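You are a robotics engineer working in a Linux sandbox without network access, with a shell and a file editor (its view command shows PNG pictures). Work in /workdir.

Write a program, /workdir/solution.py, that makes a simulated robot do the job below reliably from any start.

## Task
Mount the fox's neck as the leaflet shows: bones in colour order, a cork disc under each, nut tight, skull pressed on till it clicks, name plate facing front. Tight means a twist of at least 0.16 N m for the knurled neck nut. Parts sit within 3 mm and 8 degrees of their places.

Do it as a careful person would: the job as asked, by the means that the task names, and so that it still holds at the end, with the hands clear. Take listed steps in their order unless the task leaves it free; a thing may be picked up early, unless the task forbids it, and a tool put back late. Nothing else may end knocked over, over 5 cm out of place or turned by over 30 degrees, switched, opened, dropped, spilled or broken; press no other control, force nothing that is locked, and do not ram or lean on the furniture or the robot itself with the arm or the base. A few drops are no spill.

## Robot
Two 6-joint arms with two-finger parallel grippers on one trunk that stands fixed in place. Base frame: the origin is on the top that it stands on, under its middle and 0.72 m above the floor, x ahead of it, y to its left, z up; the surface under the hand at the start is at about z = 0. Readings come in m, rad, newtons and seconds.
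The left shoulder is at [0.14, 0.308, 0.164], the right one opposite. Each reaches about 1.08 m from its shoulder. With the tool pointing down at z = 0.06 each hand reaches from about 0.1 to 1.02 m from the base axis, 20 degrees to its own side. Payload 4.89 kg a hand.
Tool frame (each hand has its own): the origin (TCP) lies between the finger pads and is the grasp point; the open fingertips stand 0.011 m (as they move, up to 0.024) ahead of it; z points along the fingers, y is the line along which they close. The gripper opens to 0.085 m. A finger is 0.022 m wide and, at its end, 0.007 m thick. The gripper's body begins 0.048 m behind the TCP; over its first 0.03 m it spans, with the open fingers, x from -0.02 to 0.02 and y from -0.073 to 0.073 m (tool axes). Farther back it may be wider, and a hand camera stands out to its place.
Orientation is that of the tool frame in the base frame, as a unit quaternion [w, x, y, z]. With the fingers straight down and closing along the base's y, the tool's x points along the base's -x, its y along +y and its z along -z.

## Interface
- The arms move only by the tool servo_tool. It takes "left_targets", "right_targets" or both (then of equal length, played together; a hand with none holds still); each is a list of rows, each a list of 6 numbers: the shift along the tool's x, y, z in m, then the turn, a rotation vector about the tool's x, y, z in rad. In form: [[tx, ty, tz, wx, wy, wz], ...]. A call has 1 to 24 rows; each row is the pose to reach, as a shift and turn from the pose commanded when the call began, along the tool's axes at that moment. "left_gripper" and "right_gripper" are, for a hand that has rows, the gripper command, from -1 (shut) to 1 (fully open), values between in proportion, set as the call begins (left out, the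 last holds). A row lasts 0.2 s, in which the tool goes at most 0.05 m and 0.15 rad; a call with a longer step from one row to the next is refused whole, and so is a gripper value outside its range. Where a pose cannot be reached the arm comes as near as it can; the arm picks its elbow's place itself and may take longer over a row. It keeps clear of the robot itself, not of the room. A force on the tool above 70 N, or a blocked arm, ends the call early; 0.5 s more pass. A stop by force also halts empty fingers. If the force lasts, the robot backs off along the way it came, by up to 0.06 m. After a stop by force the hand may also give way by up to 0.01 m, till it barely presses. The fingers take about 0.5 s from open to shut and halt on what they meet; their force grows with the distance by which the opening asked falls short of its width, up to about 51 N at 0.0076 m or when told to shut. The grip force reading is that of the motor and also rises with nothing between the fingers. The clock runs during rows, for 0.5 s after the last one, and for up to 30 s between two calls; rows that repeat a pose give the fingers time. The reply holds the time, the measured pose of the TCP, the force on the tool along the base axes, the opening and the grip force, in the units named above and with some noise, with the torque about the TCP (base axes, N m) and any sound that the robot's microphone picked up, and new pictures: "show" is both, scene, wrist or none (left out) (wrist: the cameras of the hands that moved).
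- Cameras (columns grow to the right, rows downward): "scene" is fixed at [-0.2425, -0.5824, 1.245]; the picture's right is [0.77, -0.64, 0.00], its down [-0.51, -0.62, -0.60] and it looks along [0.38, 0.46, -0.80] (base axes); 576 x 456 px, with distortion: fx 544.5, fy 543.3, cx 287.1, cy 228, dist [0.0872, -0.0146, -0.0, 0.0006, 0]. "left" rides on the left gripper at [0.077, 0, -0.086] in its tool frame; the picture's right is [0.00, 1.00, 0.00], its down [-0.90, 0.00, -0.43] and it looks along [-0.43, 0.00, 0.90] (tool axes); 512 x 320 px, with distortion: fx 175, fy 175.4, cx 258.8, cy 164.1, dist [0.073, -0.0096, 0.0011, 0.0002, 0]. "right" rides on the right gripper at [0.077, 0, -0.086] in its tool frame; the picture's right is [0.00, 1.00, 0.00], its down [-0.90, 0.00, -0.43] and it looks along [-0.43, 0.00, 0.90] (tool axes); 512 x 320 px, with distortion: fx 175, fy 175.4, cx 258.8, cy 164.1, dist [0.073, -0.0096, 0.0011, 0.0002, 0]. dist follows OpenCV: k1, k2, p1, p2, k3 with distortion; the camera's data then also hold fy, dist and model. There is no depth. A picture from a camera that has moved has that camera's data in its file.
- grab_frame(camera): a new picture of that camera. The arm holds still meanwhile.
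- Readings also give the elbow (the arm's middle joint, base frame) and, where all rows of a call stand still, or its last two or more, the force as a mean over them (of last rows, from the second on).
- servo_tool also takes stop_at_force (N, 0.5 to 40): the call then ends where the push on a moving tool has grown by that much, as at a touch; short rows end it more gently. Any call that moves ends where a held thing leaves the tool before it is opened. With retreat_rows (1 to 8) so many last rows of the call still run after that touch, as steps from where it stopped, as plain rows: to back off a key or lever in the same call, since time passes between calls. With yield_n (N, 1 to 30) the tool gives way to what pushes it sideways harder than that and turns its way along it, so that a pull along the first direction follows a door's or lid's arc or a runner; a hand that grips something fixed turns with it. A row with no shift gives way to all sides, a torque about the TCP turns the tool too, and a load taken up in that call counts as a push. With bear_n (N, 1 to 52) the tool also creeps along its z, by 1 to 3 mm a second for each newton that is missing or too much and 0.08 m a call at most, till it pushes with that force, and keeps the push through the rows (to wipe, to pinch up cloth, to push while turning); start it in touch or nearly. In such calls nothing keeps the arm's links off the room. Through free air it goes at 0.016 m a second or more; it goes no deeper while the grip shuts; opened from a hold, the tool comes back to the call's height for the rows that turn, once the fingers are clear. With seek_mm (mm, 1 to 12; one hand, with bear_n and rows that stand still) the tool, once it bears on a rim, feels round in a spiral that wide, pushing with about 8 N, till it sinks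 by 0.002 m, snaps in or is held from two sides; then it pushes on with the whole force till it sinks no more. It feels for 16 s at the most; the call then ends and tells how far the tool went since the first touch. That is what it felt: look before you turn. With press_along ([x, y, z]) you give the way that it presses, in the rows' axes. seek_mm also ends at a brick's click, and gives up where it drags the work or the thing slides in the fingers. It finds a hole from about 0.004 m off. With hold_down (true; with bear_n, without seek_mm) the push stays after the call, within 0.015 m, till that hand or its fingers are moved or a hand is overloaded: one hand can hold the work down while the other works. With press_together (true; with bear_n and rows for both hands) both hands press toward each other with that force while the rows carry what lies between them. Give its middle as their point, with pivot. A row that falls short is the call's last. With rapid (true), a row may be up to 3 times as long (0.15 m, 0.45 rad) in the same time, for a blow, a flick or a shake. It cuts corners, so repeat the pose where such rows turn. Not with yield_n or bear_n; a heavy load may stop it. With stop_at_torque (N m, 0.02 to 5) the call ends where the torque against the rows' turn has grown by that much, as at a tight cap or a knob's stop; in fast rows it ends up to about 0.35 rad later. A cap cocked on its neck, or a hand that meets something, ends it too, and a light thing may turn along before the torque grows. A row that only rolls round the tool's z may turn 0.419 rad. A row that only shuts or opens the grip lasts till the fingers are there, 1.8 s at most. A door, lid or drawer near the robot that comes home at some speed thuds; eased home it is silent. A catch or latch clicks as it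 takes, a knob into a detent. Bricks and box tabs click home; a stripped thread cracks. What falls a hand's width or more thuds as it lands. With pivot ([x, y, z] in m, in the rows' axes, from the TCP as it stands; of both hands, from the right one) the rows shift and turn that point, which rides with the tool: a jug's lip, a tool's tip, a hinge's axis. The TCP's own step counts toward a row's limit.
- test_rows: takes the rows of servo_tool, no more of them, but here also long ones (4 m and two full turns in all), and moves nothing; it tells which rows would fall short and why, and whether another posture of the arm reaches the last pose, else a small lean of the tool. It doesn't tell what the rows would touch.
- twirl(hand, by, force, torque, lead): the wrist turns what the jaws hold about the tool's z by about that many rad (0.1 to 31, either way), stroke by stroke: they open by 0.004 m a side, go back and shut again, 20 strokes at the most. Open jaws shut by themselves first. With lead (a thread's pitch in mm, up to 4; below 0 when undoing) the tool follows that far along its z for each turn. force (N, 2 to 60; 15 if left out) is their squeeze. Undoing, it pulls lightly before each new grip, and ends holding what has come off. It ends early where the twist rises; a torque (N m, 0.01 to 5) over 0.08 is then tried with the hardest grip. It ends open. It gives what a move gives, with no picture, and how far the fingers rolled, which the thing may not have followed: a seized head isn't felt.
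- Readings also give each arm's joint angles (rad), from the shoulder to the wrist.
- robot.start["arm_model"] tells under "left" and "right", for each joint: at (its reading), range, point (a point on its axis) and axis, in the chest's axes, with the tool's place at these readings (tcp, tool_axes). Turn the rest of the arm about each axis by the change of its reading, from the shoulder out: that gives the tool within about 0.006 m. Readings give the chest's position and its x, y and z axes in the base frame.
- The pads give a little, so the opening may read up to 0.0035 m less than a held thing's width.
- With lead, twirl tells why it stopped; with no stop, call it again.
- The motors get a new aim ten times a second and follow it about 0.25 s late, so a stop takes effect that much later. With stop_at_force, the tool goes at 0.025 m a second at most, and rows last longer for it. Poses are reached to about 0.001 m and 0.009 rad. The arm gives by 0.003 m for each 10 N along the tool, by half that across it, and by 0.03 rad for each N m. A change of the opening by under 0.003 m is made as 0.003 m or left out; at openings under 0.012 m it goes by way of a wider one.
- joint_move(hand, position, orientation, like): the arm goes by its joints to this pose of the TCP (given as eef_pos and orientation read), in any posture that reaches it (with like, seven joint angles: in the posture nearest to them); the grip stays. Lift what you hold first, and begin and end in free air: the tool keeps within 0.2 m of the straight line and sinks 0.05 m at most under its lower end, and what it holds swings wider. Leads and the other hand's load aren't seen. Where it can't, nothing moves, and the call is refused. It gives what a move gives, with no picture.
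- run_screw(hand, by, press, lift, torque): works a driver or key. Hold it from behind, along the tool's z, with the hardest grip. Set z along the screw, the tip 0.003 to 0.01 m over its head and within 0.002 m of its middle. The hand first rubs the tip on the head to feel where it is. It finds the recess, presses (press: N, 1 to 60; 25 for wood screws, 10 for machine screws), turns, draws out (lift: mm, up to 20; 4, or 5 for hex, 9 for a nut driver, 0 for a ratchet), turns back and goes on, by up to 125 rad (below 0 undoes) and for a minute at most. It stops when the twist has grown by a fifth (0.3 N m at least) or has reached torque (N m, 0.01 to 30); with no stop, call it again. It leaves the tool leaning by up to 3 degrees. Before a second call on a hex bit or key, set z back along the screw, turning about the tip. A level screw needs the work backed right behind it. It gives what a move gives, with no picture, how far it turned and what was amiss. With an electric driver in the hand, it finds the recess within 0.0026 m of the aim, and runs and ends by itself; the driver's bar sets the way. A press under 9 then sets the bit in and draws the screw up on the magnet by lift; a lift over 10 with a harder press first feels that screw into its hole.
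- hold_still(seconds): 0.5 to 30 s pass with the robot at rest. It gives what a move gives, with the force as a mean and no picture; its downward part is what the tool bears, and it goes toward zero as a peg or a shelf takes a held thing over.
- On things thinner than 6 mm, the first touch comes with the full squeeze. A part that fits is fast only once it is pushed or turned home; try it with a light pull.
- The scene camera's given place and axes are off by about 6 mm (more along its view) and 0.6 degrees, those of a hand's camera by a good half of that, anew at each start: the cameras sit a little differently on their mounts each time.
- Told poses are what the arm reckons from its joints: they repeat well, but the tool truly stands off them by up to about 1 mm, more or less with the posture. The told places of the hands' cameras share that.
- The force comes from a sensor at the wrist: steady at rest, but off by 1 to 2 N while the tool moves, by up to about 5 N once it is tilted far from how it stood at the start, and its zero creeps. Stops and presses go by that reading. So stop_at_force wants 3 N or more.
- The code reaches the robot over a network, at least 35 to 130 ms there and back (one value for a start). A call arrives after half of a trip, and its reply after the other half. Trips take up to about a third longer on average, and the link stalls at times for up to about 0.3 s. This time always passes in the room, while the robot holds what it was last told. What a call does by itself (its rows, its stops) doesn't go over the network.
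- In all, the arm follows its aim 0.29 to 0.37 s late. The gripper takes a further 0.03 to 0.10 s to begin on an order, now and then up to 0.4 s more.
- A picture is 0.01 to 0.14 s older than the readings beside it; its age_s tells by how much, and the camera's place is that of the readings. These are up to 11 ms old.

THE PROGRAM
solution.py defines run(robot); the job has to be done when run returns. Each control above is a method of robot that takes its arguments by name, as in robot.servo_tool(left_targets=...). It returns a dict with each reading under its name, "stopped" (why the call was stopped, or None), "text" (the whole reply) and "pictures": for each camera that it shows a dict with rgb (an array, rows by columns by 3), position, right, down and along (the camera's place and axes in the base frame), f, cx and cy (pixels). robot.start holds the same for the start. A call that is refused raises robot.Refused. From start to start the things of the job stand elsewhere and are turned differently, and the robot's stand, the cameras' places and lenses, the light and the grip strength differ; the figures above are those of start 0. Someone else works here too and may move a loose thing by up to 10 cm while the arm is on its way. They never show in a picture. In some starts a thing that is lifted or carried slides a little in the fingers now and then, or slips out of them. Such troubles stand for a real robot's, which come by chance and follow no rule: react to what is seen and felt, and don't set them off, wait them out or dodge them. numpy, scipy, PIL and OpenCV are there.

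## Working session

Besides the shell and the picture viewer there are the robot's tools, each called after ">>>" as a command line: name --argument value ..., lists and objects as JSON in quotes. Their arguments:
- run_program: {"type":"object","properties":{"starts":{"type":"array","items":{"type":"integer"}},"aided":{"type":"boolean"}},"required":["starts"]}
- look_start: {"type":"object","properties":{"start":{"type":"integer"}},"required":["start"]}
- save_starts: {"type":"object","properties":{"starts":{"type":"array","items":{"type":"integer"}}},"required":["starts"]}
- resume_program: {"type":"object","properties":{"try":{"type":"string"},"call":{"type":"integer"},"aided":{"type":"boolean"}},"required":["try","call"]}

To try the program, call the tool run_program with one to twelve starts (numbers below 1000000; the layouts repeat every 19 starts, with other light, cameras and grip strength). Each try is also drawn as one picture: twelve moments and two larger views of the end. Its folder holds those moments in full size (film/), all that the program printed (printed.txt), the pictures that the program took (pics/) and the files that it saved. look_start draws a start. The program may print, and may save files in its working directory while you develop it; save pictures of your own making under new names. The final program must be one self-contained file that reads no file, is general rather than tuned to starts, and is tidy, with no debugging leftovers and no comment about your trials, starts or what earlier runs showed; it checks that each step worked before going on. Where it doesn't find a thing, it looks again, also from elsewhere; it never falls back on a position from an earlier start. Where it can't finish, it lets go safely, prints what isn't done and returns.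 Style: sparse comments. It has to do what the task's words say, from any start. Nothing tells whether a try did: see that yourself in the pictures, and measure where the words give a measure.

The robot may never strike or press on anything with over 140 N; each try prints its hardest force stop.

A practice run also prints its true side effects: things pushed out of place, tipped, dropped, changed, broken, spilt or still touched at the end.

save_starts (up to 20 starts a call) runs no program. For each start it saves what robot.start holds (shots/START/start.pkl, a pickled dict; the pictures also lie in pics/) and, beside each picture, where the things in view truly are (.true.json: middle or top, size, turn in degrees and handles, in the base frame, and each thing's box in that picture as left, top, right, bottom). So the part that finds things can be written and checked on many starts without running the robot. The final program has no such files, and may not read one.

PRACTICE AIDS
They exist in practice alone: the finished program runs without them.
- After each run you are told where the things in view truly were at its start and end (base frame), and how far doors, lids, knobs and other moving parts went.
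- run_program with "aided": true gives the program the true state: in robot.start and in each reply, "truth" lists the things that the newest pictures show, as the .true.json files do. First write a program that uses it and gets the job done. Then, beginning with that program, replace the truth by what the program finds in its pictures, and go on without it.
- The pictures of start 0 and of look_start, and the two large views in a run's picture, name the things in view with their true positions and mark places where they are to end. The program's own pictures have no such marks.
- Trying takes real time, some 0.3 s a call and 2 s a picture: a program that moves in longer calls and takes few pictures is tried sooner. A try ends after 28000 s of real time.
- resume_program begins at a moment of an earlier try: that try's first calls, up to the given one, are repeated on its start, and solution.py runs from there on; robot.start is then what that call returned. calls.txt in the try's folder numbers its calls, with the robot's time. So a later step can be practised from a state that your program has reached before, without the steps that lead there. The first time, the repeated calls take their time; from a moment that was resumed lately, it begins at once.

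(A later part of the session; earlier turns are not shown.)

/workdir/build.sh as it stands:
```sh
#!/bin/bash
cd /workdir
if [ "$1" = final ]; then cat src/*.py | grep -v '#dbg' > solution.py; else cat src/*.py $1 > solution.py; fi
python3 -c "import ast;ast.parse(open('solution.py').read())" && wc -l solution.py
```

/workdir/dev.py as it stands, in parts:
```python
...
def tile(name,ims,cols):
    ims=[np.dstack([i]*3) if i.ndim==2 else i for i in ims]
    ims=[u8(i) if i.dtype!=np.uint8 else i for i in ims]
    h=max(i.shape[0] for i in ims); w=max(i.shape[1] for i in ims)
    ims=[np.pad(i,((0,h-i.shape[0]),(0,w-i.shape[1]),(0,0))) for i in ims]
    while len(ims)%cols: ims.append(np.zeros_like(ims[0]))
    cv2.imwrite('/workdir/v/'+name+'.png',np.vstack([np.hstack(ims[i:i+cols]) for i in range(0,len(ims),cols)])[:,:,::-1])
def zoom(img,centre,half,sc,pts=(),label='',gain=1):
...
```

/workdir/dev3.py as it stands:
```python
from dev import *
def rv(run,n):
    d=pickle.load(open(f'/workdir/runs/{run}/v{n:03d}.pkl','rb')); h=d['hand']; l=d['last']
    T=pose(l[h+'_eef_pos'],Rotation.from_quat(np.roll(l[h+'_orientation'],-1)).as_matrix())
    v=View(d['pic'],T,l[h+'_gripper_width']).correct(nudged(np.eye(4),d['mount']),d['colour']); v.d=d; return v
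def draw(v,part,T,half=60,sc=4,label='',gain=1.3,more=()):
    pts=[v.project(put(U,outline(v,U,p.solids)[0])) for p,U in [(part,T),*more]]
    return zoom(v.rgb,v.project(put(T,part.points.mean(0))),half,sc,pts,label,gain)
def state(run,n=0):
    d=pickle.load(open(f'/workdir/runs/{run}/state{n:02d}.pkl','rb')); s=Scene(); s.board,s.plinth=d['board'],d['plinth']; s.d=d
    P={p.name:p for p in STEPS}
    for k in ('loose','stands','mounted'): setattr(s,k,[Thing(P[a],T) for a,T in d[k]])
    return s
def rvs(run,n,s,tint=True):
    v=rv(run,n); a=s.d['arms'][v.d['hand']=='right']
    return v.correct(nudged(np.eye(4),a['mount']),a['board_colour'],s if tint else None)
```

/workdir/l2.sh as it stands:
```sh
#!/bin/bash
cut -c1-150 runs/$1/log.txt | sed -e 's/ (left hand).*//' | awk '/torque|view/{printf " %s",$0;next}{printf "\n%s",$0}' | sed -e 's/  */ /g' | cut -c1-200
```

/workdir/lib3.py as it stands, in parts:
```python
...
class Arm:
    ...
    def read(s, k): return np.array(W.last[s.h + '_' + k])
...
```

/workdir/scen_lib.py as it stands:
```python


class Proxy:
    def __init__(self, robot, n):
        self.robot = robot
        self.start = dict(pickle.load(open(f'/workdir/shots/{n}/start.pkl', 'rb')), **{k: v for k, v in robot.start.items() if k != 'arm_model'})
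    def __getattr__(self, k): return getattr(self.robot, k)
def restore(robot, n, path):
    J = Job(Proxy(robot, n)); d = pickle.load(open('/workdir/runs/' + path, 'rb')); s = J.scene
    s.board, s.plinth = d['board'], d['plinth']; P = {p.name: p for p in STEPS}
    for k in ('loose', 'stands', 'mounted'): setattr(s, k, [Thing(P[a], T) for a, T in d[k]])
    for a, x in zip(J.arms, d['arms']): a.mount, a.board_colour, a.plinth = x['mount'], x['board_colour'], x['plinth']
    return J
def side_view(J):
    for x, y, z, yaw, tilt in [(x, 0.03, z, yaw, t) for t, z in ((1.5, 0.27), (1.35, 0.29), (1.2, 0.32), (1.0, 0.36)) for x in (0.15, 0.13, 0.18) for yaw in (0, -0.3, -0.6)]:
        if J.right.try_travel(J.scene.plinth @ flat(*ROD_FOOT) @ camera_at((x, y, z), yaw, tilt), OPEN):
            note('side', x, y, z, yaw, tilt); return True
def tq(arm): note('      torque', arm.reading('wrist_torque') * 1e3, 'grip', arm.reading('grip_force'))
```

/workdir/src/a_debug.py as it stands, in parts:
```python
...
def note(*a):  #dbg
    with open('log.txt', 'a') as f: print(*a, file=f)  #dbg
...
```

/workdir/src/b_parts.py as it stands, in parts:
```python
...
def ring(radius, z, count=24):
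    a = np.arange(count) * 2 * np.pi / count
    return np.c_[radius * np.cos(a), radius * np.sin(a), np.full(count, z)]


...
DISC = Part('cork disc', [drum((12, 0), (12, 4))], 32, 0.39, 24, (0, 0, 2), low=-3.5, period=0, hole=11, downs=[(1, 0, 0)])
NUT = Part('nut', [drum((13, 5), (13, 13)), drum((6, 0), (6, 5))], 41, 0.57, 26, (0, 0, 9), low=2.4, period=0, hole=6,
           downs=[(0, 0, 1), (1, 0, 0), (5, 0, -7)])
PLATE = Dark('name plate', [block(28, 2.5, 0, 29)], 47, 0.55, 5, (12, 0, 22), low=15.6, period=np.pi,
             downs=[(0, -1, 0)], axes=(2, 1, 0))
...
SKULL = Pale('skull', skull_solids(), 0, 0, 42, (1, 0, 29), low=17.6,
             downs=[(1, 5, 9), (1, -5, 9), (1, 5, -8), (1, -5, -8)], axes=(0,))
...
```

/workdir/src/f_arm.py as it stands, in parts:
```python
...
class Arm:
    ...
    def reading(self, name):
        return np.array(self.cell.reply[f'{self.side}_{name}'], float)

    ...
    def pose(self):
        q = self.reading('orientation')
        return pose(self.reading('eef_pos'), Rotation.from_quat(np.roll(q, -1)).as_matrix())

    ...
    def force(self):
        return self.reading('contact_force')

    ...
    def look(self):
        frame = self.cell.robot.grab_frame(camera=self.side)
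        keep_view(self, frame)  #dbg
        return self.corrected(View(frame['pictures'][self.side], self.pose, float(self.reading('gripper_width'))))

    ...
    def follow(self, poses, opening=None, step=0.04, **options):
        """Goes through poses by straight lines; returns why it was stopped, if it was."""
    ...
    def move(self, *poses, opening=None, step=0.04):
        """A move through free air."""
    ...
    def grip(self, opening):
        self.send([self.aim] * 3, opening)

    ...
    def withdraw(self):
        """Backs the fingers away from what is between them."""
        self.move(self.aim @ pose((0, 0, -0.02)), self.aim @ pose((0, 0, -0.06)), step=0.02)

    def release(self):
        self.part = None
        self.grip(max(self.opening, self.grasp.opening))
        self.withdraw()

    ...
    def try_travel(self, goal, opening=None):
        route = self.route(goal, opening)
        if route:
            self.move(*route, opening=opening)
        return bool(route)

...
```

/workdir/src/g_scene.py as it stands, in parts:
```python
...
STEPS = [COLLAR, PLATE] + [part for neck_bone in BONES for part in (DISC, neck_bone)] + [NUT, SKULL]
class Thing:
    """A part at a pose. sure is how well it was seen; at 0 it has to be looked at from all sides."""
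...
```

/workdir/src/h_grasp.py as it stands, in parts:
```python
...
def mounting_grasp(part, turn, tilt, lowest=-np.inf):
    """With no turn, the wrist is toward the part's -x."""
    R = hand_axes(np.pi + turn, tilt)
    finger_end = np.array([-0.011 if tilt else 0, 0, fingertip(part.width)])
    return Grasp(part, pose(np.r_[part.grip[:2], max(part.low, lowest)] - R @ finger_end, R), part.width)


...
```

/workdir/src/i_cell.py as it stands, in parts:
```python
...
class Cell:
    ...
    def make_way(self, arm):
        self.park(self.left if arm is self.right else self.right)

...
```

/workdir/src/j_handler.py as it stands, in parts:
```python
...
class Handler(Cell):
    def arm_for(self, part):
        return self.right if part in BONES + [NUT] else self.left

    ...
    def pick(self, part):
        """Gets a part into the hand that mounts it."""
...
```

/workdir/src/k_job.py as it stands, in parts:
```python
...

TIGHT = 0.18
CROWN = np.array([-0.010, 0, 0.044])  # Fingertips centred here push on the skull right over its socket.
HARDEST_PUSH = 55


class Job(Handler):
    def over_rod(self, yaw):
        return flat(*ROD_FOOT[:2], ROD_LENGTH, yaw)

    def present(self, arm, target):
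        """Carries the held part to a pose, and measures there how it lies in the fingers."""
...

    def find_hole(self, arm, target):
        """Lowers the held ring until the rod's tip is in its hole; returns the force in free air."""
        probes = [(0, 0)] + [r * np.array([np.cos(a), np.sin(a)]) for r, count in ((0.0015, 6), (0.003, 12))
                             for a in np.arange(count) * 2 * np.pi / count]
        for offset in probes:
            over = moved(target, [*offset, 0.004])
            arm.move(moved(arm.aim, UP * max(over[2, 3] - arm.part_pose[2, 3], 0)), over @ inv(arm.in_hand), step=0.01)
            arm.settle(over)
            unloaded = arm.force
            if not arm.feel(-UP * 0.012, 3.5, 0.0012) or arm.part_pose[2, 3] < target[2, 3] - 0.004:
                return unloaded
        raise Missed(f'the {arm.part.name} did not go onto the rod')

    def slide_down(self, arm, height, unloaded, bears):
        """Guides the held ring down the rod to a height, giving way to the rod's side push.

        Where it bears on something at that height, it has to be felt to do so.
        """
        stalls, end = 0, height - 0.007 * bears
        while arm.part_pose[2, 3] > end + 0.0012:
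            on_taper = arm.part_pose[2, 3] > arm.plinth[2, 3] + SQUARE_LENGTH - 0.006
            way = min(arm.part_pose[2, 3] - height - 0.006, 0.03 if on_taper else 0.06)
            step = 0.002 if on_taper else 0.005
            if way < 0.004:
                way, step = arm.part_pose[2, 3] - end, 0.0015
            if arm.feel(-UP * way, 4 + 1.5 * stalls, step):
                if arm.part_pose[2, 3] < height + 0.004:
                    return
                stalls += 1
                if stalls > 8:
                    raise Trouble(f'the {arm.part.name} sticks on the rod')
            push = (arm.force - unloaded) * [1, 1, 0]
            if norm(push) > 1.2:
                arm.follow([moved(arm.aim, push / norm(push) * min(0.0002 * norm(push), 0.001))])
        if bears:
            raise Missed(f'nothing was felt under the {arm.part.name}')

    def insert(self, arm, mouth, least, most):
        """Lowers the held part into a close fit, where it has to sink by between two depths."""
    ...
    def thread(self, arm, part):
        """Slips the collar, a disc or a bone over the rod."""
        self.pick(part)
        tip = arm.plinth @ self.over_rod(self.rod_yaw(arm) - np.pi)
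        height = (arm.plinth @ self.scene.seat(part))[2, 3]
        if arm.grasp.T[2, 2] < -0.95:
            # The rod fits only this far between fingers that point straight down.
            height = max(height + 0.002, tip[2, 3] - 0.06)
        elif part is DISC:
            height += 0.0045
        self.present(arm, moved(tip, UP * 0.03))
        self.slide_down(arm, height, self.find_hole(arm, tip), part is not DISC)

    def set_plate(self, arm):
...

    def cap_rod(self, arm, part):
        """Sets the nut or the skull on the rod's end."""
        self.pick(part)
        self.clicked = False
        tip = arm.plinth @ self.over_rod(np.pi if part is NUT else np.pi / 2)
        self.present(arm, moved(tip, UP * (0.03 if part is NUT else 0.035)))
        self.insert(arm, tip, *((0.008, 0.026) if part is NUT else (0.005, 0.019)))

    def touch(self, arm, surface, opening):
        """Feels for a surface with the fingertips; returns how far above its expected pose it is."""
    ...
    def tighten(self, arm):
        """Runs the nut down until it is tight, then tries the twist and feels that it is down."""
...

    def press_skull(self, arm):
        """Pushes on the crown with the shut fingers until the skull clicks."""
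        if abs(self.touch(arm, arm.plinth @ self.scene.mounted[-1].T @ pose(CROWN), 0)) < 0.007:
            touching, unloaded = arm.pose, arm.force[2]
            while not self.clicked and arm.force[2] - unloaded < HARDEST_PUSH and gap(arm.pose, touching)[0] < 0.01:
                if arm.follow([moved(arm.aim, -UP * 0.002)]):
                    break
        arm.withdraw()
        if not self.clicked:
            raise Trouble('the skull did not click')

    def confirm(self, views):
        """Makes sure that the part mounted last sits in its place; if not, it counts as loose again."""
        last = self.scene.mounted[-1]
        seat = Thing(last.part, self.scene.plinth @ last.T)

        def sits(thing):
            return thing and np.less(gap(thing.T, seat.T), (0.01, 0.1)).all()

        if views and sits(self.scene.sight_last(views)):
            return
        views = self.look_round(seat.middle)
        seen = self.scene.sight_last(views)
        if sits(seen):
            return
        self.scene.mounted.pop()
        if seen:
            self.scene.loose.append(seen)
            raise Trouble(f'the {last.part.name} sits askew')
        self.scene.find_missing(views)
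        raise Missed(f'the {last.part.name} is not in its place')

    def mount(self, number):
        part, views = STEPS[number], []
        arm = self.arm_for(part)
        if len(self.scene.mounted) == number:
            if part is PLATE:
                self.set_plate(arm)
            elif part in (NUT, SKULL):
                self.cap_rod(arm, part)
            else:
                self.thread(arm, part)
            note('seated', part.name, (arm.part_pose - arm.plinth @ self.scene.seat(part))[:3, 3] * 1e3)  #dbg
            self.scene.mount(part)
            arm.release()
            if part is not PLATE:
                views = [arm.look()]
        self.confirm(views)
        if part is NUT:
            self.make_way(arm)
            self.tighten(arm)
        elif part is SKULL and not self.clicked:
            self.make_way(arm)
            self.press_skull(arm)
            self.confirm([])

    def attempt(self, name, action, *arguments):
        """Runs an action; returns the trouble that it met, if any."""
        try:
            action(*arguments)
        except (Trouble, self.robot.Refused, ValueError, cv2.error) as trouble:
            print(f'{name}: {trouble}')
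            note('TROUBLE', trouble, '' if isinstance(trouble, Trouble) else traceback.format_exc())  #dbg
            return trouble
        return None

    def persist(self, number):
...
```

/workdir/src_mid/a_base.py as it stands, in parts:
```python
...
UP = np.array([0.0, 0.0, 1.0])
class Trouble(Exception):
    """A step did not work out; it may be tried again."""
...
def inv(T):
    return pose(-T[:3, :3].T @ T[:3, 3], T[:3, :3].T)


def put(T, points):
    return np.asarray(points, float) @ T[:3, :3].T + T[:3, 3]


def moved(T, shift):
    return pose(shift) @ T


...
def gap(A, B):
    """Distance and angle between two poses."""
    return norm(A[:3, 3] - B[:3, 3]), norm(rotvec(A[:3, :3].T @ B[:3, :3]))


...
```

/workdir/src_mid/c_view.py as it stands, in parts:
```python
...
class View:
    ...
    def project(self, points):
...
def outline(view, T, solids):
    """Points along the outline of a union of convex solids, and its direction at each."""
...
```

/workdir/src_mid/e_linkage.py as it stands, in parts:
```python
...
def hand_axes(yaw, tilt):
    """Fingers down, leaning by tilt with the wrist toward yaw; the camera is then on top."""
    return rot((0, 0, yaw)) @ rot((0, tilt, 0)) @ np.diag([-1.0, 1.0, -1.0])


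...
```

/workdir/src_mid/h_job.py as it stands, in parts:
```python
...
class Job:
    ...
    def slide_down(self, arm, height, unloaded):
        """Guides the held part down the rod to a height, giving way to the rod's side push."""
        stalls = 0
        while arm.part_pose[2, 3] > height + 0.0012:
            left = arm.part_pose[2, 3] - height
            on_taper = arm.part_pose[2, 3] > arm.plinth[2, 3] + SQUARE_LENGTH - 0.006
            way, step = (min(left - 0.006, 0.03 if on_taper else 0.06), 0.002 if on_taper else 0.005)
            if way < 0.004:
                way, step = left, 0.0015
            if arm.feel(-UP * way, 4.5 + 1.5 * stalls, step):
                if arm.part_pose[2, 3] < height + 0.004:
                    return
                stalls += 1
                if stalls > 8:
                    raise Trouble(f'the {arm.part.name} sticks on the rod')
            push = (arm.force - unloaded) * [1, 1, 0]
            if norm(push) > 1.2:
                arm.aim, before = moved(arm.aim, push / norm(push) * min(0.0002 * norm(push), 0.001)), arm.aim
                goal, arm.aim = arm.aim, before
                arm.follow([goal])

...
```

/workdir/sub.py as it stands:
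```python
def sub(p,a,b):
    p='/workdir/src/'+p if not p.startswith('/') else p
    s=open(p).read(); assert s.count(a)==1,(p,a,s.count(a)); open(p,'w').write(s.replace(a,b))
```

View /workdir/v/a.png

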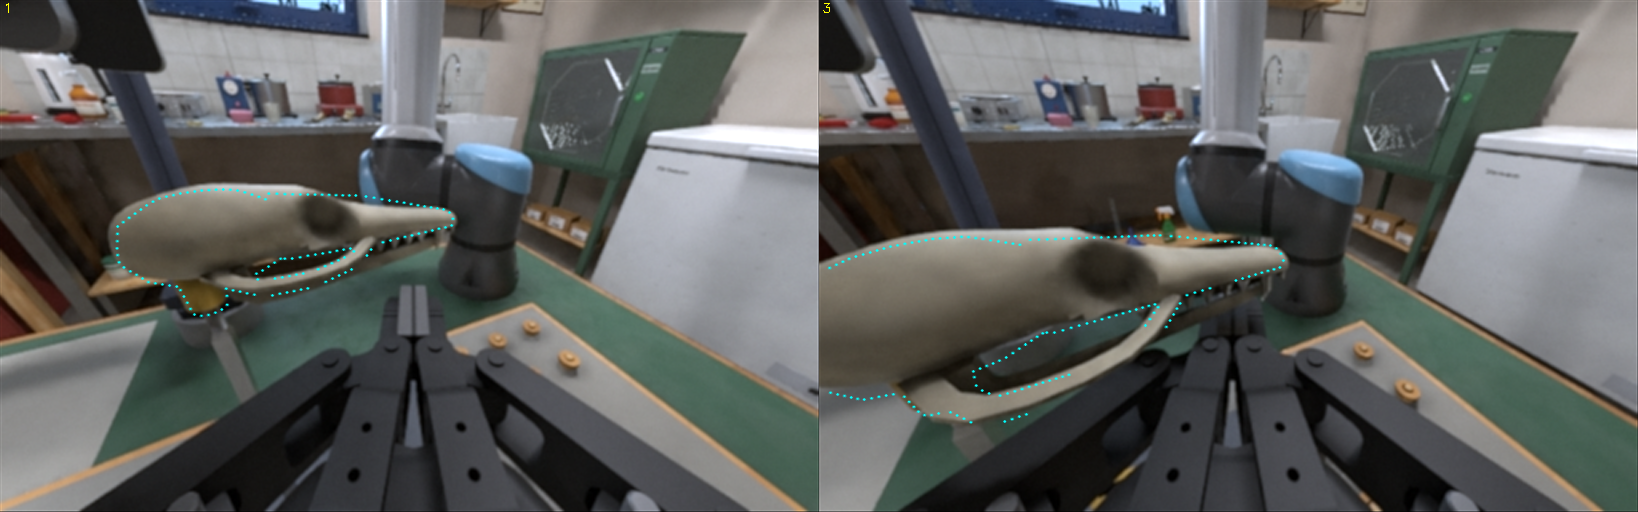

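```bash
cd /workdir && python3 - <<'E'
from sub import sub
f='k_job.py'
sub(f,'''TIGHT = 0.18
CROWN = np.array([-0.010, 0, 0.044])  # Fingertips centred here push on the skull right over its socket.
HARDEST_PUSH = 55
''','''TIGHT = 0.18
# The skull's top and the underside of its jaw, from its seat, before it has clicked home.
CROWN = np.array([0.003, 0, 0.047])
JAW = np.array([0.09, 0, 0.0042])
''')
sub(f,'''    def find_hole(self, arm, target):
        """Lowers the held ring until the rod's tip is in its hole; returns the force in free air."""
        probes = [(0, 0)] + [r * np.array([np.cos(a), np.sin(a)]) for r, count in ((0.0015, 6), (0.003, 12))
                             for a in np.arange(count) * 2 * np.pi / count]
        for offset in probes:
            over = moved(target, [*offset, 0.004])
''','''    def find_hole(self, arm, target, spacing):
        """Lowers the held part until the rod's tip is in its hole; returns the force in free air."""
        for offset in np.r_[ring(0, 0.004, 1), ring(spacing, 0.004, 6), ring(2 * spacing, 0.004, 12)]:
            over = moved(target, offset)
''')
sub(f,'"""Guides the held ring down','"""Guides the held part down')
sub(f,'self.find_hole(arm, tip), part is not DISC)','self.find_hole(arm, tip, 0.0015), part is not DISC)')
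sub(f,'''    def cap_rod(self, arm, part):
        """Sets the nut or the skull on the rod's end."""
        self.pick(part)
        self.clicked = False
        tip = arm.plinth @ self.over_rod(np.pi if part is NUT else np.pi / 2)
        self.present(arm, moved(tip, UP * (0.03 if part is NUT else 0.035)))
        self.insert(arm, tip, *((0.008, 0.026) if part is NUT else (0.005, 0.019)))
''','''    def set_nut(self, arm):
        self.pick(NUT)
        tip = arm.plinth @ self.over_rod(np.pi)
        self.present(arm, moved(tip, UP * 0.03))
        self.insert(arm, tip, 0.008, 0.026)
''')
s=open('src/'+f).read()
a=s.index('    def press_skull(self, arm):'); b=s.index('    def confirm(self, views):')
s=s[:a]+'''    def push(self, arm, force):
        """Pushes down until the skull clicks, the force is reached or the fingers slide; then eases off."""
        touching, unloaded = arm.pose, arm.force[2]
        while not self.clicked and arm.force[2] - unloaded < force and gap(arm.pose, touching)[0] < 0.004:
            if arm.follow([moved(arm.aim, -UP * 0.002)]):
                break
        arm.follow([arm.pose])

    def prop_snout(self, arm):
        """Puts the shut fingers under the skull's jaw; returns the poses that they came by."""
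        for yaw in (-2.0, -2.1, -1.9):
            shelf = arm.plinth @ self.scene.seat(SKULL) @ pose(JAW, hand_axes(yaw, 1.47)) @ pose((-0.011, 0, -0.008))
            below = moved(shelf, -UP * 0.011)
            beside = below @ pose((0, 0, -0.037))
            if arm.try_travel(beside, 0):
                arm.move(below, shelf, step=0.008)
                return below, beside
        raise Trouble('the skull cannot be propped')

    def press_skull(self, arm, helper):
        """Sets the skull on the rod and presses it until it clicks."""
        self.pick(SKULL)
        self.clicked = False
        tip, seat = arm.plinth @ self.over_rod(np.pi / 2), arm.plinth @ self.scene.seat(SKULL)
        self.present(arm, moved(tip, UP * 0.035))
        self.slide_down(arm, seat[2, 3] + 0.002, self.find_hole(arm, tip, 0.001), True)
        note('seated skull', (arm.part_pose - seat)[:3, 3] * 1e3)  #dbg
        self.snap(arm, helper, seat)  #dbg
    def snap(self, arm, helper, seat):  #dbg
        arm.grip(0)
        self.push(arm, 0.35 * arm.reading('grip_force'))
        # A harder push would slide the pads, and the loose skull nods forward unless its snout is propped.
        way_out = None if self.clicked else self.prop_snout(helper)
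        skull = Thing(SKULL, seat, 0)
        self.scene.loose.append(skull)
        arm.release()
        if way_out:
            helper.look()  #dbg
            if abs(self.touch(arm, seat @ pose(CROWN), 0)) < 0.007:
                self.push(arm, 55)
            helper.look()  #dbg
            arm.withdraw()
            helper.move(*way_out, step=0.01)
        if not self.clicked:
            raise Trouble('the skull did not click')
        self.scene.loose.remove(skull)
        self.scene.mount(SKULL)

'''+s[b:]
a=s.index('    def mount(self, number):'); b=s.index('    def attempt(self')
s=s[:a]+'''    def mount(self, number):
        part, views = STEPS[number], []
        arm = self.arm_for(part)
        if part is SKULL:
            return self.press_skull(arm, self.right)
        if len(self.scene.mounted) == number:
            if part is PLATE:
                self.set_plate(arm)
            elif part is NUT:
                self.set_nut(arm)
            else:
                self.thread(arm, part)
            note('seated', part.name, (arm.part_pose - arm.plinth @ self.scene.seat(part))[:3, 3] * 1e3)  #dbg
            self.scene.mount(part)
            arm.release()
            if part is not PLATE:
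                views = [arm.look()]
        self.confirm(views)
        if part is NUT:
            self.make_way(arm)
            self.tighten(arm)

'''+s[b:]
open('src/'+f,'w').write(s)
E
cat > scen2.py <<'E'
def run(robot):
    J = restore(robot, 6, '017_start6/state00.pkl'); L, R = J.arms; s = J.scene
    s.loose = [t for t in s.loose if t.part is not SKULL]
    seat = L.plinth @ s.seat(SKULL)
    L.opening = 0.035; L.grasp = mounting_grasp(SKULL, 0, 0); L.in_hand = inv(L.pose) @ moved(seat, UP * 0.0022); L.part = SKULL
    J.attempt('snap', J.snap, L, R, seat); R.look(); L.look()
    for a in J.arms: J.attempt('park', J.park, a)
E
./build.sh "scen_lib.py scen2.py"
```

```text
1914 solution.py
```

>>> resume_program --try "017_start6" --call 88

```text
start 6: the program ran to its end; ended at 217 s after 9 calls; force stops 0; side effects: vixen skull is still touched; picture: runs/023_start6/film.png
truly, at the start (base frame, m): slate plinth middle [0.29, 0.11, 0.126], turned -90.0 degrees; wooden collar middle [0.415, 0.084, 0.018], turned 4.0 degrees; cork disc middle [0.22, 0.275, 0.02], turned -90.0 degrees; purple neck bone middle [0.367, -0.401, 0.018], turned -90.0 degrees; cork disc middle [0.22, 0.335, 0.02], turned -90.0 degrees; blue neck bone middle [0.31, -0.293, 0.018], turned -93.0 degrees; cork disc middle [0.22, 0.395, 0.02], turned -90.0 degrees; teal neck bone middle [0.443, -0.305, 0.018], turned -90.0 degrees; cork disc middle [0.28, 0.275, 0.02], turned -90.0 degrees; green neck bone middle [0.215, -0.303, 0.018], turned -90.0 degrees; cork disc middle [0.28, 0.335, 0.02], turned -90.0 degrees; yellow neck bone middle [0.367, -0.302, 0.018], turned -90.0 degrees; cork disc middle [0.28, 0.395, 0.02], turned -90.0 degrees; orange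 neck bone middle [0.215, -0.389, 0.018], turned -90.0 degrees; cork disc middle [0.34, 0.275, 0.02], turned -90.0 degrees; red neck bone middle [0.215, -0.206, 0.018], turned -90.0 degrees
truly, at the end (base frame, m): slate plinth middle [0.385, 0.116, 0.137], turned -44.0 degrees; wooden collar middle [0.394, 0.037, 0.018], turned -4.0 degrees; cork disc middle [0.221, 0.275, 0.02], turned -90.0 degrees; purple neck bone middle [0.367, -0.401, 0.018], turned -90.0 degrees; cork disc middle [0.221, 0.335, 0.02], turned -90.0 degrees; blue neck bone middle [0.31, -0.293, 0.018], turned -93.0 degrees; cork disc middle [0.221, 0.395, 0.02], turned -90.0 degrees; teal neck bone middle [0.443, -0.305, 0.018], turned -90.0 degrees; cork disc middle [0.281, 0.275, 0.02], turned -90.0 degrees; green neck bone middle [0.215, -0.303, 0.018], turned -90.0 degrees; cork disc middle [0.281, 0.335, 0.02], turned -90.0 degrees; yellow neck bone middle [0.367, -0.302, 0.018], turned -90.0 degrees; cork disc middle [0.281, 0.395, 0.02], turned -90.0 degrees; orange neck bone middle [0.215, -0.389, 0.018], turned -90.0 degrees; cork disc middle [0.341, 0.275, 0.02], turned -90.0 degrees; red neck bone middle [0.215, -0.206, 0.018], turned -90.0 degrees
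snap: the skull cannot be propped
```

```bash
cd /workdir && ./l2.sh 023_start6 | cut -c1-120
```

```text
 205.7 l 3 P [299.6 79.5 233.2] e [ 0. -0.1 -0.1] F [0. 0.9 0. ] w 42.1
 206.9 l 2 P [299.7 79.5 233.2] e [ 0.1 -0.1 1.9] F [-0.3 1.4 5.1] w 42.1
 208.1 l 2 P [299.7 79.5 233.1] e [ 0.1 -0.1 3.8] F [-0.9 2. 7.7] w 42.1
 209.2 l 2 P [299.7 79.6 233. ] e [ 0.2 -0.1 5.7] F [-1.8 2.6 12.6] w 42.1
 210.4 l 2 P [299.9 79.8 232.9] e [0.2 0. 7.6] F [-2.5 3.4 17.6] w 42.1
 211.6 l 2 P [299.6 79.8 233.1] e [-0.1 0.1 0.2] F [-0.2 1.2 1.2] w 42.1
TROUBLE the skull cannot be propped view v001 view v002
 216.6 l 19 P [239.2 489.2 273.1] e [-0.6 -0.2 -0.4] F [ 0.9 -1.7 0.7] w 11.9
```

```bash
cd /workdir && python3 - <<'E'
from sub import sub
f='k_job.py'
sub(f,'''returns the poses that they came by."""''','''returns the way back, or None if there is no way."""''')
sub(f,'''        raise Trouble('the skull cannot be propped')
''','''        return None
''')
s=open('src/'+f).read()
a=s.index("        # A harder push would slide"); b=s.index("        if not self.clicked:\n            raise Trouble('the skull did not click')")
s=s[:a]+'''        skull, arm.part = Thing(SKULL, seat, 0), None
        self.scene.loose.append(skull)
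        # A harder push may slide the pads, and the loose skull nods forward unless its snout is propped.
        way_back = not self.clicked and self.prop_snout(helper)
        if way_back:
            arm.release()
            helper.look()  #dbg
            if abs(self.touch(arm, seat @ pose(CROWN), 0)) < 0.007:
                self.push(arm, 55)
            helper.look()  #dbg
            arm.withdraw()
            helper.move(*way_back, step=0.01)
        else:
            self.push(arm, 55)
            arm.release()
'''+s[b:]
open('src/'+f,'w').write(s)
E
sed -i 's/    for a in J.arms: J.attempt(.park., J.park, a)/    J.attempt("recover", J.recover); [J.attempt("park", J.park, a) for a in J.arms]/' scen2.py
./build.sh "scen_lib.py scen2.py"; grep -n -B12 -A6 "met something" runs/017_start9/log.txt | grep -v "view\|settle" | cut -c1-200 | head -40; grep -c "no free way" runs/017_start9/log.txt
```

```text
1917 solution.py
90- 132.3 l 5 T [209.7 160.3 105.7] e [-0.5 -0.1 -0.6] F [ 1.5 -0.2 -0.6] w 84.8
92- 134.3 l 6 T [211.4  60.4 106.4] e [0.6 0.  0.2] F [ 1.5  0.1 -0.3] w 84.8
94- 136.2 l 5 T [210.7 110.2  96.1] e [ 0.2 -0.2 -0.2] F [ 1.  -0.5 -0.8] w 84.8
95-label [98.8  0.   0.   5.5]
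96-measured closely 0.58
97-take name plate [216.6 110.9   9. ] [ 0.  0. 90.] yaw 0.00 tilt -0.60
98- 137.7 l 3 T [212.6 111.3  71.6] e [0.  0.4 0.1] F [1.6 0.1 0. ] w 66.0
99- 139.8 l 7 T [212.8 111.2  44.5] e [ 0.2  0.2 -0. ] F [ 1.9 -0.1  0.1] w 66.0 4
100- 141.2 l 6 T [212.6 111.1  42.1] e [0.  0.1 5.6] F [ 0.3 -0.4  0.2] w 66.0 4 stopped in row 4 (left hand): the force on the tool changed by as much as was asked; the commanded pose now lies on the
101- 142.9 l 5 T [179.  111.2  92.3] e [0.3 0.1 0.7] F [ 1.7 -0.3 -0.4] w 66.0
102:TROUBLE the fingers met something on the way to the name plate 
103- 147.3 l 17 T [215.9 133.4  82.2] e [ 0.1 -0.   0.1] F [ 0.3 -0.8 -0.3] w 84.8
104- 149.3 l 6 T [228.8 131.6 100.2] e [0.3 0.3 0.3] F [ 0.  -1.2 -0.3] w 84.8
106- 153.6 l 17 T [198.5 116.8  95.2] e [ 0.2 -0.1  0.4] F [ 1.1  0.  -0.6] w 84.8
107- 155.3 l 5 T [193.2 110.5  99.8] e [ 0.2 -0.4 -0.1] F [ 1.2  0.2 -0.5] w 84.8
4
```

>>> resume_program --try "017_start6" --call 88

```text
start 6: the program ran to its end; ended at 261 s after 34 calls; force stops 0; side effects: none; picture: runs/024_start6/film.png
truly, at the start (base frame, m): slate plinth middle [0.29, 0.11, 0.126], turned -90.0 degrees; wooden collar middle [0.415, 0.084, 0.018], turned 4.0 degrees; cork disc middle [0.22, 0.275, 0.02], turned -90.0 degrees; purple neck bone middle [0.367, -0.401, 0.018], turned -90.0 degrees; cork disc middle [0.22, 0.335, 0.02], turned -90.0 degrees; blue neck bone middle [0.31, -0.293, 0.018], turned -93.0 degrees; cork disc middle [0.22, 0.395, 0.02], turned -90.0 degrees; teal neck bone middle [0.443, -0.305, 0.018], turned -90.0 degrees; cork disc middle [0.28, 0.275, 0.02], turned -90.0 degrees; green neck bone middle [0.215, -0.303, 0.018], turned -90.0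 degrees; cork disc middle [0.28, 0.335, 0.02], turned -90.0 degrees; yellow neck bone middle [0.367, -0.302, 0.018], turned -90.0 degrees; cork disc middle [0.28, 0.395, 0.02], turned -90.0 degrees; orange neck bone middle [0.215, -0.389, 0.018], turned -90.0 degrees; cork disc middle [0.34, 0.275, 0.02], turned -90.0 degrees; red neck bone middle [0.215, -0.206, 0.018], turned -90.0 degrees
truly, at the end (base frame, m): slate plinth middle [0.29, 0.11, 0.126], turned -90.0 degrees; wooden collar middle [0.394, 0.037, 0.018], turned -4.0 degrees; cork disc middle [0.22, 0.275, 0.02], turned -90.0 degrees; purple neck bone middle [0.367, -0.401, 0.018], turned -90.0 degrees; cork disc middle [0.22, 0.335, 0.02], turned -90.0 degrees; blue neck bone middle [0.31, -0.293, 0.018], turned -93.0 degrees; cork disc middle [0.22, 0.395, 0.02], turned -90.0 degrees; teal neck bone middle [0.443, -0.305, 0.018], turned -90.0 degrees; cork disc middle [0.28, 0.275, 0.02], turned -90.0 degrees; green neck bone middle [0.215, -0.303, 0.018], turned -90.0 degrees; cork disc middle [0.28, 0.335, 0.02], turned -90.0 degrees; yellow neck bone middle [0.367, -0.302, 0.018], turned -90.0 degrees; cork disc middle [0.28, 0.395, 0.02], turned -90.0 degrees; orange neck bone middle [0.215, -0.389, 0.018], turned -90.0 degrees; cork disc middle [0.34, 0.275, 0.02], turned -90.0 degrees; red neck bone middle [0.215, -0.206, 0.018], turned -90.0 degrees
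```

```bash
cd /workdir && ./l2.sh 024_start6 | cut -c1-120
```

```text
 205.7 l 3 P [299.6 79.5 233.2] e [ 0. -0.1 -0.1] F [0. 0.9 0. ] w 42.1
 206.9 l 2 P [299.7 79.5 233.2] e [ 0.1 -0.1 1.9] F [-0.3 1.4 5.1] w 42.1
 208.1 l 2 P [299.7 79.5 233.1] e [ 0.1 -0.1 3.8] F [-0.9 2. 7.7] w 42.1
 209.2 l 2 P [299.7 79.6 233. ] e [ 0.2 -0.1 5.7] F [-1.8 2.6 12.6] w 42.1
 210.4 l 2 P [299.9 79.8 232.9] e [0.2 0. 7.6] F [-2.5 3.4 17.6] w 42.1
 211.6 l 2 P [299.6 79.8 233.1] e [-0.1 0.1 0.2] F [-0.2 1.2 1.2] w 42.1
 217.9 r 24 T [341.9 150.3 216.8] e [-0.1 -0.3 -0.9] F [-0.3 -1.1 -0.7] w 0.0
 218.9 r 1 T [342. 150.3 216.7] e [ 0. -0.3 -1. ] F [-0.1 -1.1 -0.7] w 0.0
 221.3 r 8 T [308.6 165.8 224.6] e [ 0. -0.3 -0.4] F [ 0. -0.6 -0.3] w 0.0
 222.9 l 3 T [300.3 80.4 273.2] e [-0.1 0. 0.1] F [0.3 0.7 0.7] w 68.3
 224.7 l 5 T [300.2 80.3 333.4] e [-0.2 0.1 0.3] F [-0.3 1.2 0.4] w 68.3 view v001
 226.8 l 4 T [299.6 82.3 337.6] e [ 0.1 -0.4 0.3] F [-0.2 0.4 0.2] w 0.0
 229.0 l 7 T [299.5 82.2 312.2] e [-0.1 -0.3 -0.2] F [-0.4 0.6 0.6] w 0.0 4
 231.8 l 15 T [300. 82.1 302. ] e [ 0.4 -0.4 9.6] F [0.3 0.3 1.2] w 0.0 4 stopped in row 11
touch -0.3
 233.0 l 2 T [300.1 82. 301.9] e [ 0.5 -0.5 1.9] F [0.2 0.3 5.3] w 0.0
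 234.2 l 2 T [299.7 82.2 301.7] e [ 0.1 -0.3 3.7] F [ 0.7 -0.1 10.8] w 0.0
 235.3 l 2 T [300.1 82. 301.7] e [ 0.5 -0.5 5.7] F [ 0.4 0.7 12.8] w 0.0
 236.5 l 2 T [300. 81.9 301.5] e [ 0.4 -0.6 7.5] F [ 0.8 1.8 20.1] w 0.0
 237.7 l 2 T [300.1 82.1 301.3] e [ 0.5 -0.4 9.3] F [ 0.7 -0.5 22.9] w 0.0
 238.9 l 2 T [299.8 81.9 300.7] e [ 0.2 -0.6 10.7] F [-0.5 -0.3 26.5] w 0.0
 240.1 l 2 T [300.2 81.9 300.6] e [ 0.6 -0.6 12.6] F [-2.1 -0.2 32.5] w 0.0
 241.2 l 2 T [299.8 81.8 300.5] e [ 0.2 -0.7 14.5] F [-1.7 0.2 34.7] w 0.0
 242.4 l 2 T [300.2 81.8 300.4] e [ 0.6 -0.7 16.4] F [-3. 0. 40.1] w 0.0
 243.6 l 2 T [299.8 82. 300.1] e [ 0.2 -0.5 18.1] F [-2.8 1.8 43.4] w 0.0 heard: snap
 244.8 l 2 T [300.3 81.7 300.7] e [ 0.5 -0.3 0.6] F [ 1.9 -0.3 2.9] w 0.0 view v002
 246.8 l 5 T [299.3 81.8 359.9] e [ 0.3 0.2 -0.2] F [-0.1 -0.3 0.6] w 0.0
 248.9 r 7 T [342.5 150.6 217.5] e [ 0.5 -0. -0.2] F [-0.3 -0.9 -0.1] w 0.0 view v003 view v004
 253.9 l 19 T [270.2 490.1 300.2] e [0.2 0.1 0.2] F [ 0.8 -1.7 1.6] w 0.0
 260.2 r 24 T [ 350.2 -360. 300.1] e [0.2 0. 0.1] F [ 4.4 -0.6 -3.1] w 0.0
 261.2 r 1 T [ 350.2 -360. 299.8] e [ 0.2 0. -0.2] F [ 4.3 -0.8 -3.2] w 0.0
```

```bash
cd /workdir && python3 - <<'E'
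from dev3 import *
s=state('017_start6'); T=s.d['arms'][1]['plinth']@s.seat(SKULL)
ims=[]
for n in (1,2,3):
    v=rv('024_start6',n); ims.append(zoom(v.rgb,(170,180),(170,90),2.4,[v.project(put(T,outline(v,T,SKULL.solids)[0]))[::3]],str(n),1.1))
v=rv('024_start6',4); ims.append(zoom(v.rgb,(256,170),(170,90),2.4,[v.project(put(T,outline(v,T,SKULL.solids)[0]))[::3]],'4',1.1))
tile('a',ims,2)
E
```

```text
(no output)
```

View /workdir/v/a.png

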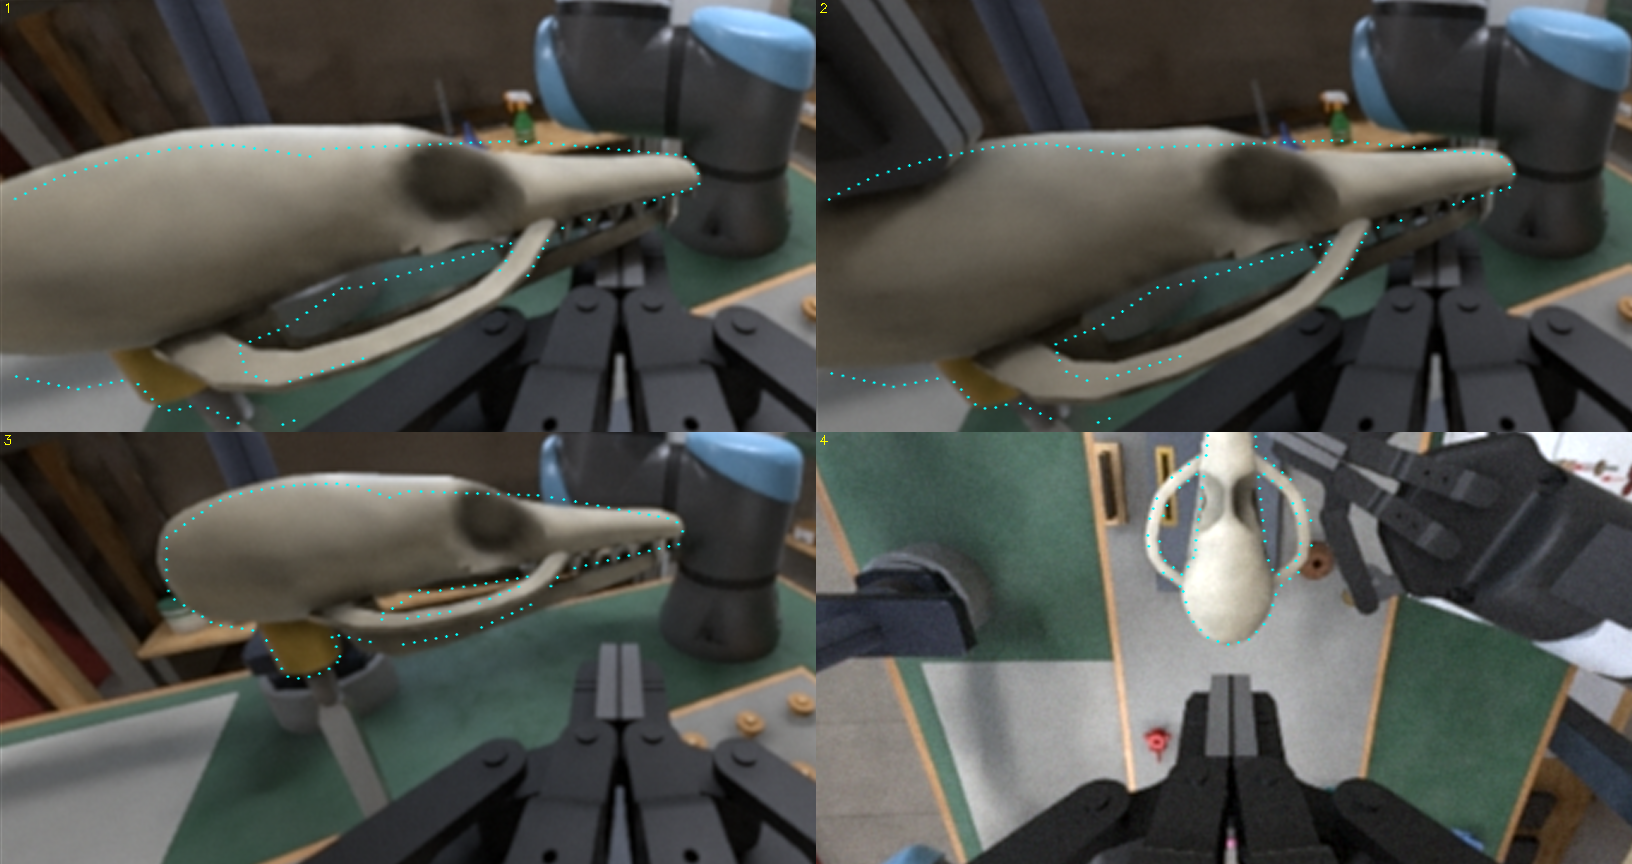

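```bash
cd /workdir && for n in 0 2 5 10 8 3 1 9 4 6 7 11; do grep -B1 "did not get where" runs/017_start$n/log.txt | grep -v "TROUBLE\|^--" | cut -c1-330 | sort -u -k5,7 | head -3 | sed "s/^/$n: /"; done; sed -n '107,135p' runs/017_start9/log.txt | grep -v view | cut -c1-160
```

```text
0:  102.8 l 5 T [339.3 395.   95. ] e [0.5 0.6 0.8] F [ 0.2  0.1 -0.3] w 85.3
0:  113.8 l 5 T [339.8 394.7  94.8] e [1.  0.3 0.6] F [ 0.4 -0.3 -0.4] w 85.3
0:   91.6 l 5 T [340.1 395.   94.6] e [1.3 0.6 0.4] F [ 0.1 -0.1 -0.4] w 85.3
2:  178.6 l 5 T [319.2 335.8  88. ] e [3.2 1.7 0.6] F [ 0.1 -0.6  0.6] w 85.1
2:  156.1 l 5 T [319.6 334.9  87.7] e [3.6 0.8 0.3] F [-0.3 -0.8  1. ] w 85.1
2:  144.9 l 5 T [319.9 336.5  87.9] e [3.9 2.4 0.5] F [-0.2 -1.4  0.6] w 85.1
5:  443.8 r 5 T [ 320.5 -321.3   94.3] e [0.4 0.5 0.4] F [ 0.5 -0.5 -0.6] w 84.8
5:  432.2 r 5 T [ 320.9 -321.2   94. ] e [0.8 0.6 0.1] F [ 0.3 -0.4  0.1] w 84.8
5:  455.6 r 5 T [ 321.  -321.7   94.7] e [0.9 0.1 0.8] F [ 0.5 -0.1 -0.6] w 84.8
10:   95.2 l 5 T [346.4 431.5  86.3] e [0.7 1.3 1.2] F [ 0.3 -1.5  0. ] w 85.1
10:  117.5 l 5 T [346.6 431.1  86.4] e [0.9 0.9 1.3] F [ 0.5 -1.3  0.1] w 85.1
10:  139.9 l 5 T [346.9 431.   86.3] e [1.2 0.8 1.2] F [ 0.2 -1.4 -0.1] w 85.1
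8: 1323.1 l 10 T [150.8 317.2 154.9] e [ 0.8 -0.2 44.3] F [-0.8 -0.6 -0.3] w 85.1
4:  836.8 l 11 T [194.5  42.8 285.3] e [  3.8   0.4 180. ] F [ 1.6  5.4 10.4] w 80.0 stops so far: 1, the hardest at 80 N stopped in row 8 (left hand): the force on the tool passed its limit at 80 N (the readings are from after the stop); the commanded pose is now the measured one
4:  843.5 l 6 T [437.5 247.6 273.6] e [  0.3  -2.4 -11.8] F [ 0.  -1.2  1.1] w 85.2 stops so far: 1, the hardest at 80 N
7: 1346.5 r 20 T [267.9 157.7 235.3] e [ 3.6  8.3 38.8] F [0.5 7.4 1. ] w 85.7 stops so far: 1, the hardest at 81 N stopped in row 20 (right hand): the force on the tool passed its limit at 81 N (the readings are from after the stop); the commanded pose is now the measured one
11: 2578.0 l 9 T [233.3 265.8 151.3] e [ 1.9 -3.7 13. ] F [ 1.2 -0.6  0.8] w 84.8
 155.3 l 5 T [193.2 110.5  99.8] e [ 0.2 -0.4 -0.1] F [ 1.2  0.2 -0.5] w 84.8
 160.3 l 20 T [223.2  92.6 219. ] e [ 0.4 -0.4  0. ] F [-0.3  1.7 -0.6] w 84.8
 162.7 l 8 T [228.8  90.3  99.4] e [ 0.3 -0.2 -0.5] F [-0.5  1.3 -0.4] w 84.8
identify name plate [(0.43, 0), (0.3, 0), (0.24, 90), (0.25, 90), (0.33, 90), (0.39, 90), (0.2, 0), (0.36, 90), (0.54, 7), (0.29, 1), (0.27, 79), (0.27, 96), (-
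label [ 73.4 -95.9 -95.4 -44.6]
found name plate [216.9 110.9   6.5] yaw 90 lean 8 sure 0.54
 170.6 l 20 T [313.6 409.1 274.7] e [-0.6 -0.2  1.1] F [-1.5  1.  -0.6] w 84.8
 172.9 l 8 T [269.2 489.9 301.1] e [-0.8 -0.1  1.1] F [-0.7 -0.3 -0.7] w 84.8
lay ready name plate left of 12 width 56.1
 178.8 l 24 T [210.4 111.3  94.3] e [-0.6  0.5  0.5] F [ 1.7 -0.3 -0.2] w 84.8
 179.7 l 1 T [210.4 111.2  94.4] e [-0.6  0.4  0.6] F [ 1.7 -0.3  0.1] w 84.8
 185.5 l 24 T [269.8 490.  299.6] e [-0.2  0.  -0.4] F [-1.1 -0.4 -0.5] w 84.8
 186.4 l 1 T [269.8 489.9 299.5] e [-0.2 -0.1 -0.5] F [-1.2 -0.5 -0.3] w 84.8
lay ready name plate left of 6 width 56.1
 191.4 l 20 T [219.  111.1  93.9] e [0.4 0.2 0.1] F [0.6 0.4 0. ] w 84.8
take name plate [218.3 110.9   6.5] [-5.8 -6.2 90.4] yaw 0.01 tilt -0.00
 192.9 l 3 T [216.8 110.5  69.1] e [ 0.4 -0.3  0.3] F [ 0.7 -0.4 -0.2] w 66.0
 195.0 l 7 T [217.  110.5  42.1] e [ 0.5 -0.2  0.2] F [0.7 0.4 0.1] w 66.0 4
 197.0 l 6 T [216.8 110.3  33.5] e [ 0.3 -0.4 -0.3] F [0.5 0.5 0.2] w 66.0 4
 199.2 l 3 T [216.8 110.3  33.7] e [ 0.3 -0.4 -0.1] F [ 0.6  0.6 -0.1] w 55.9
 201.5 l 8 P [218.5 110.6  66.6] e [ 0.4 -0.1  0. ] F [ 0.9  0.5 -0.8] w 55.9
put down name plate [450.  56.   9.] yaw 90 lean 0
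 206.6 l 20 P [450.2  57.2  69.1] e [0.2 1.2 0.1] F [0.  0.5 0. ] w 55.9
 209.8 l 12 P [450.3  56.4  17.3] e [0.3 0.  0.3] F [ 0.3  0.2 -0.5] w 55.9 4
 212.4 l 11 P [450.3  56.4   6.3] e [0.4 0.  3.3] F [0.3 0.  0.4] w 55.9 3.5 stopped in row 10 (left hand): the force on the tool changed by as much as was aske
```

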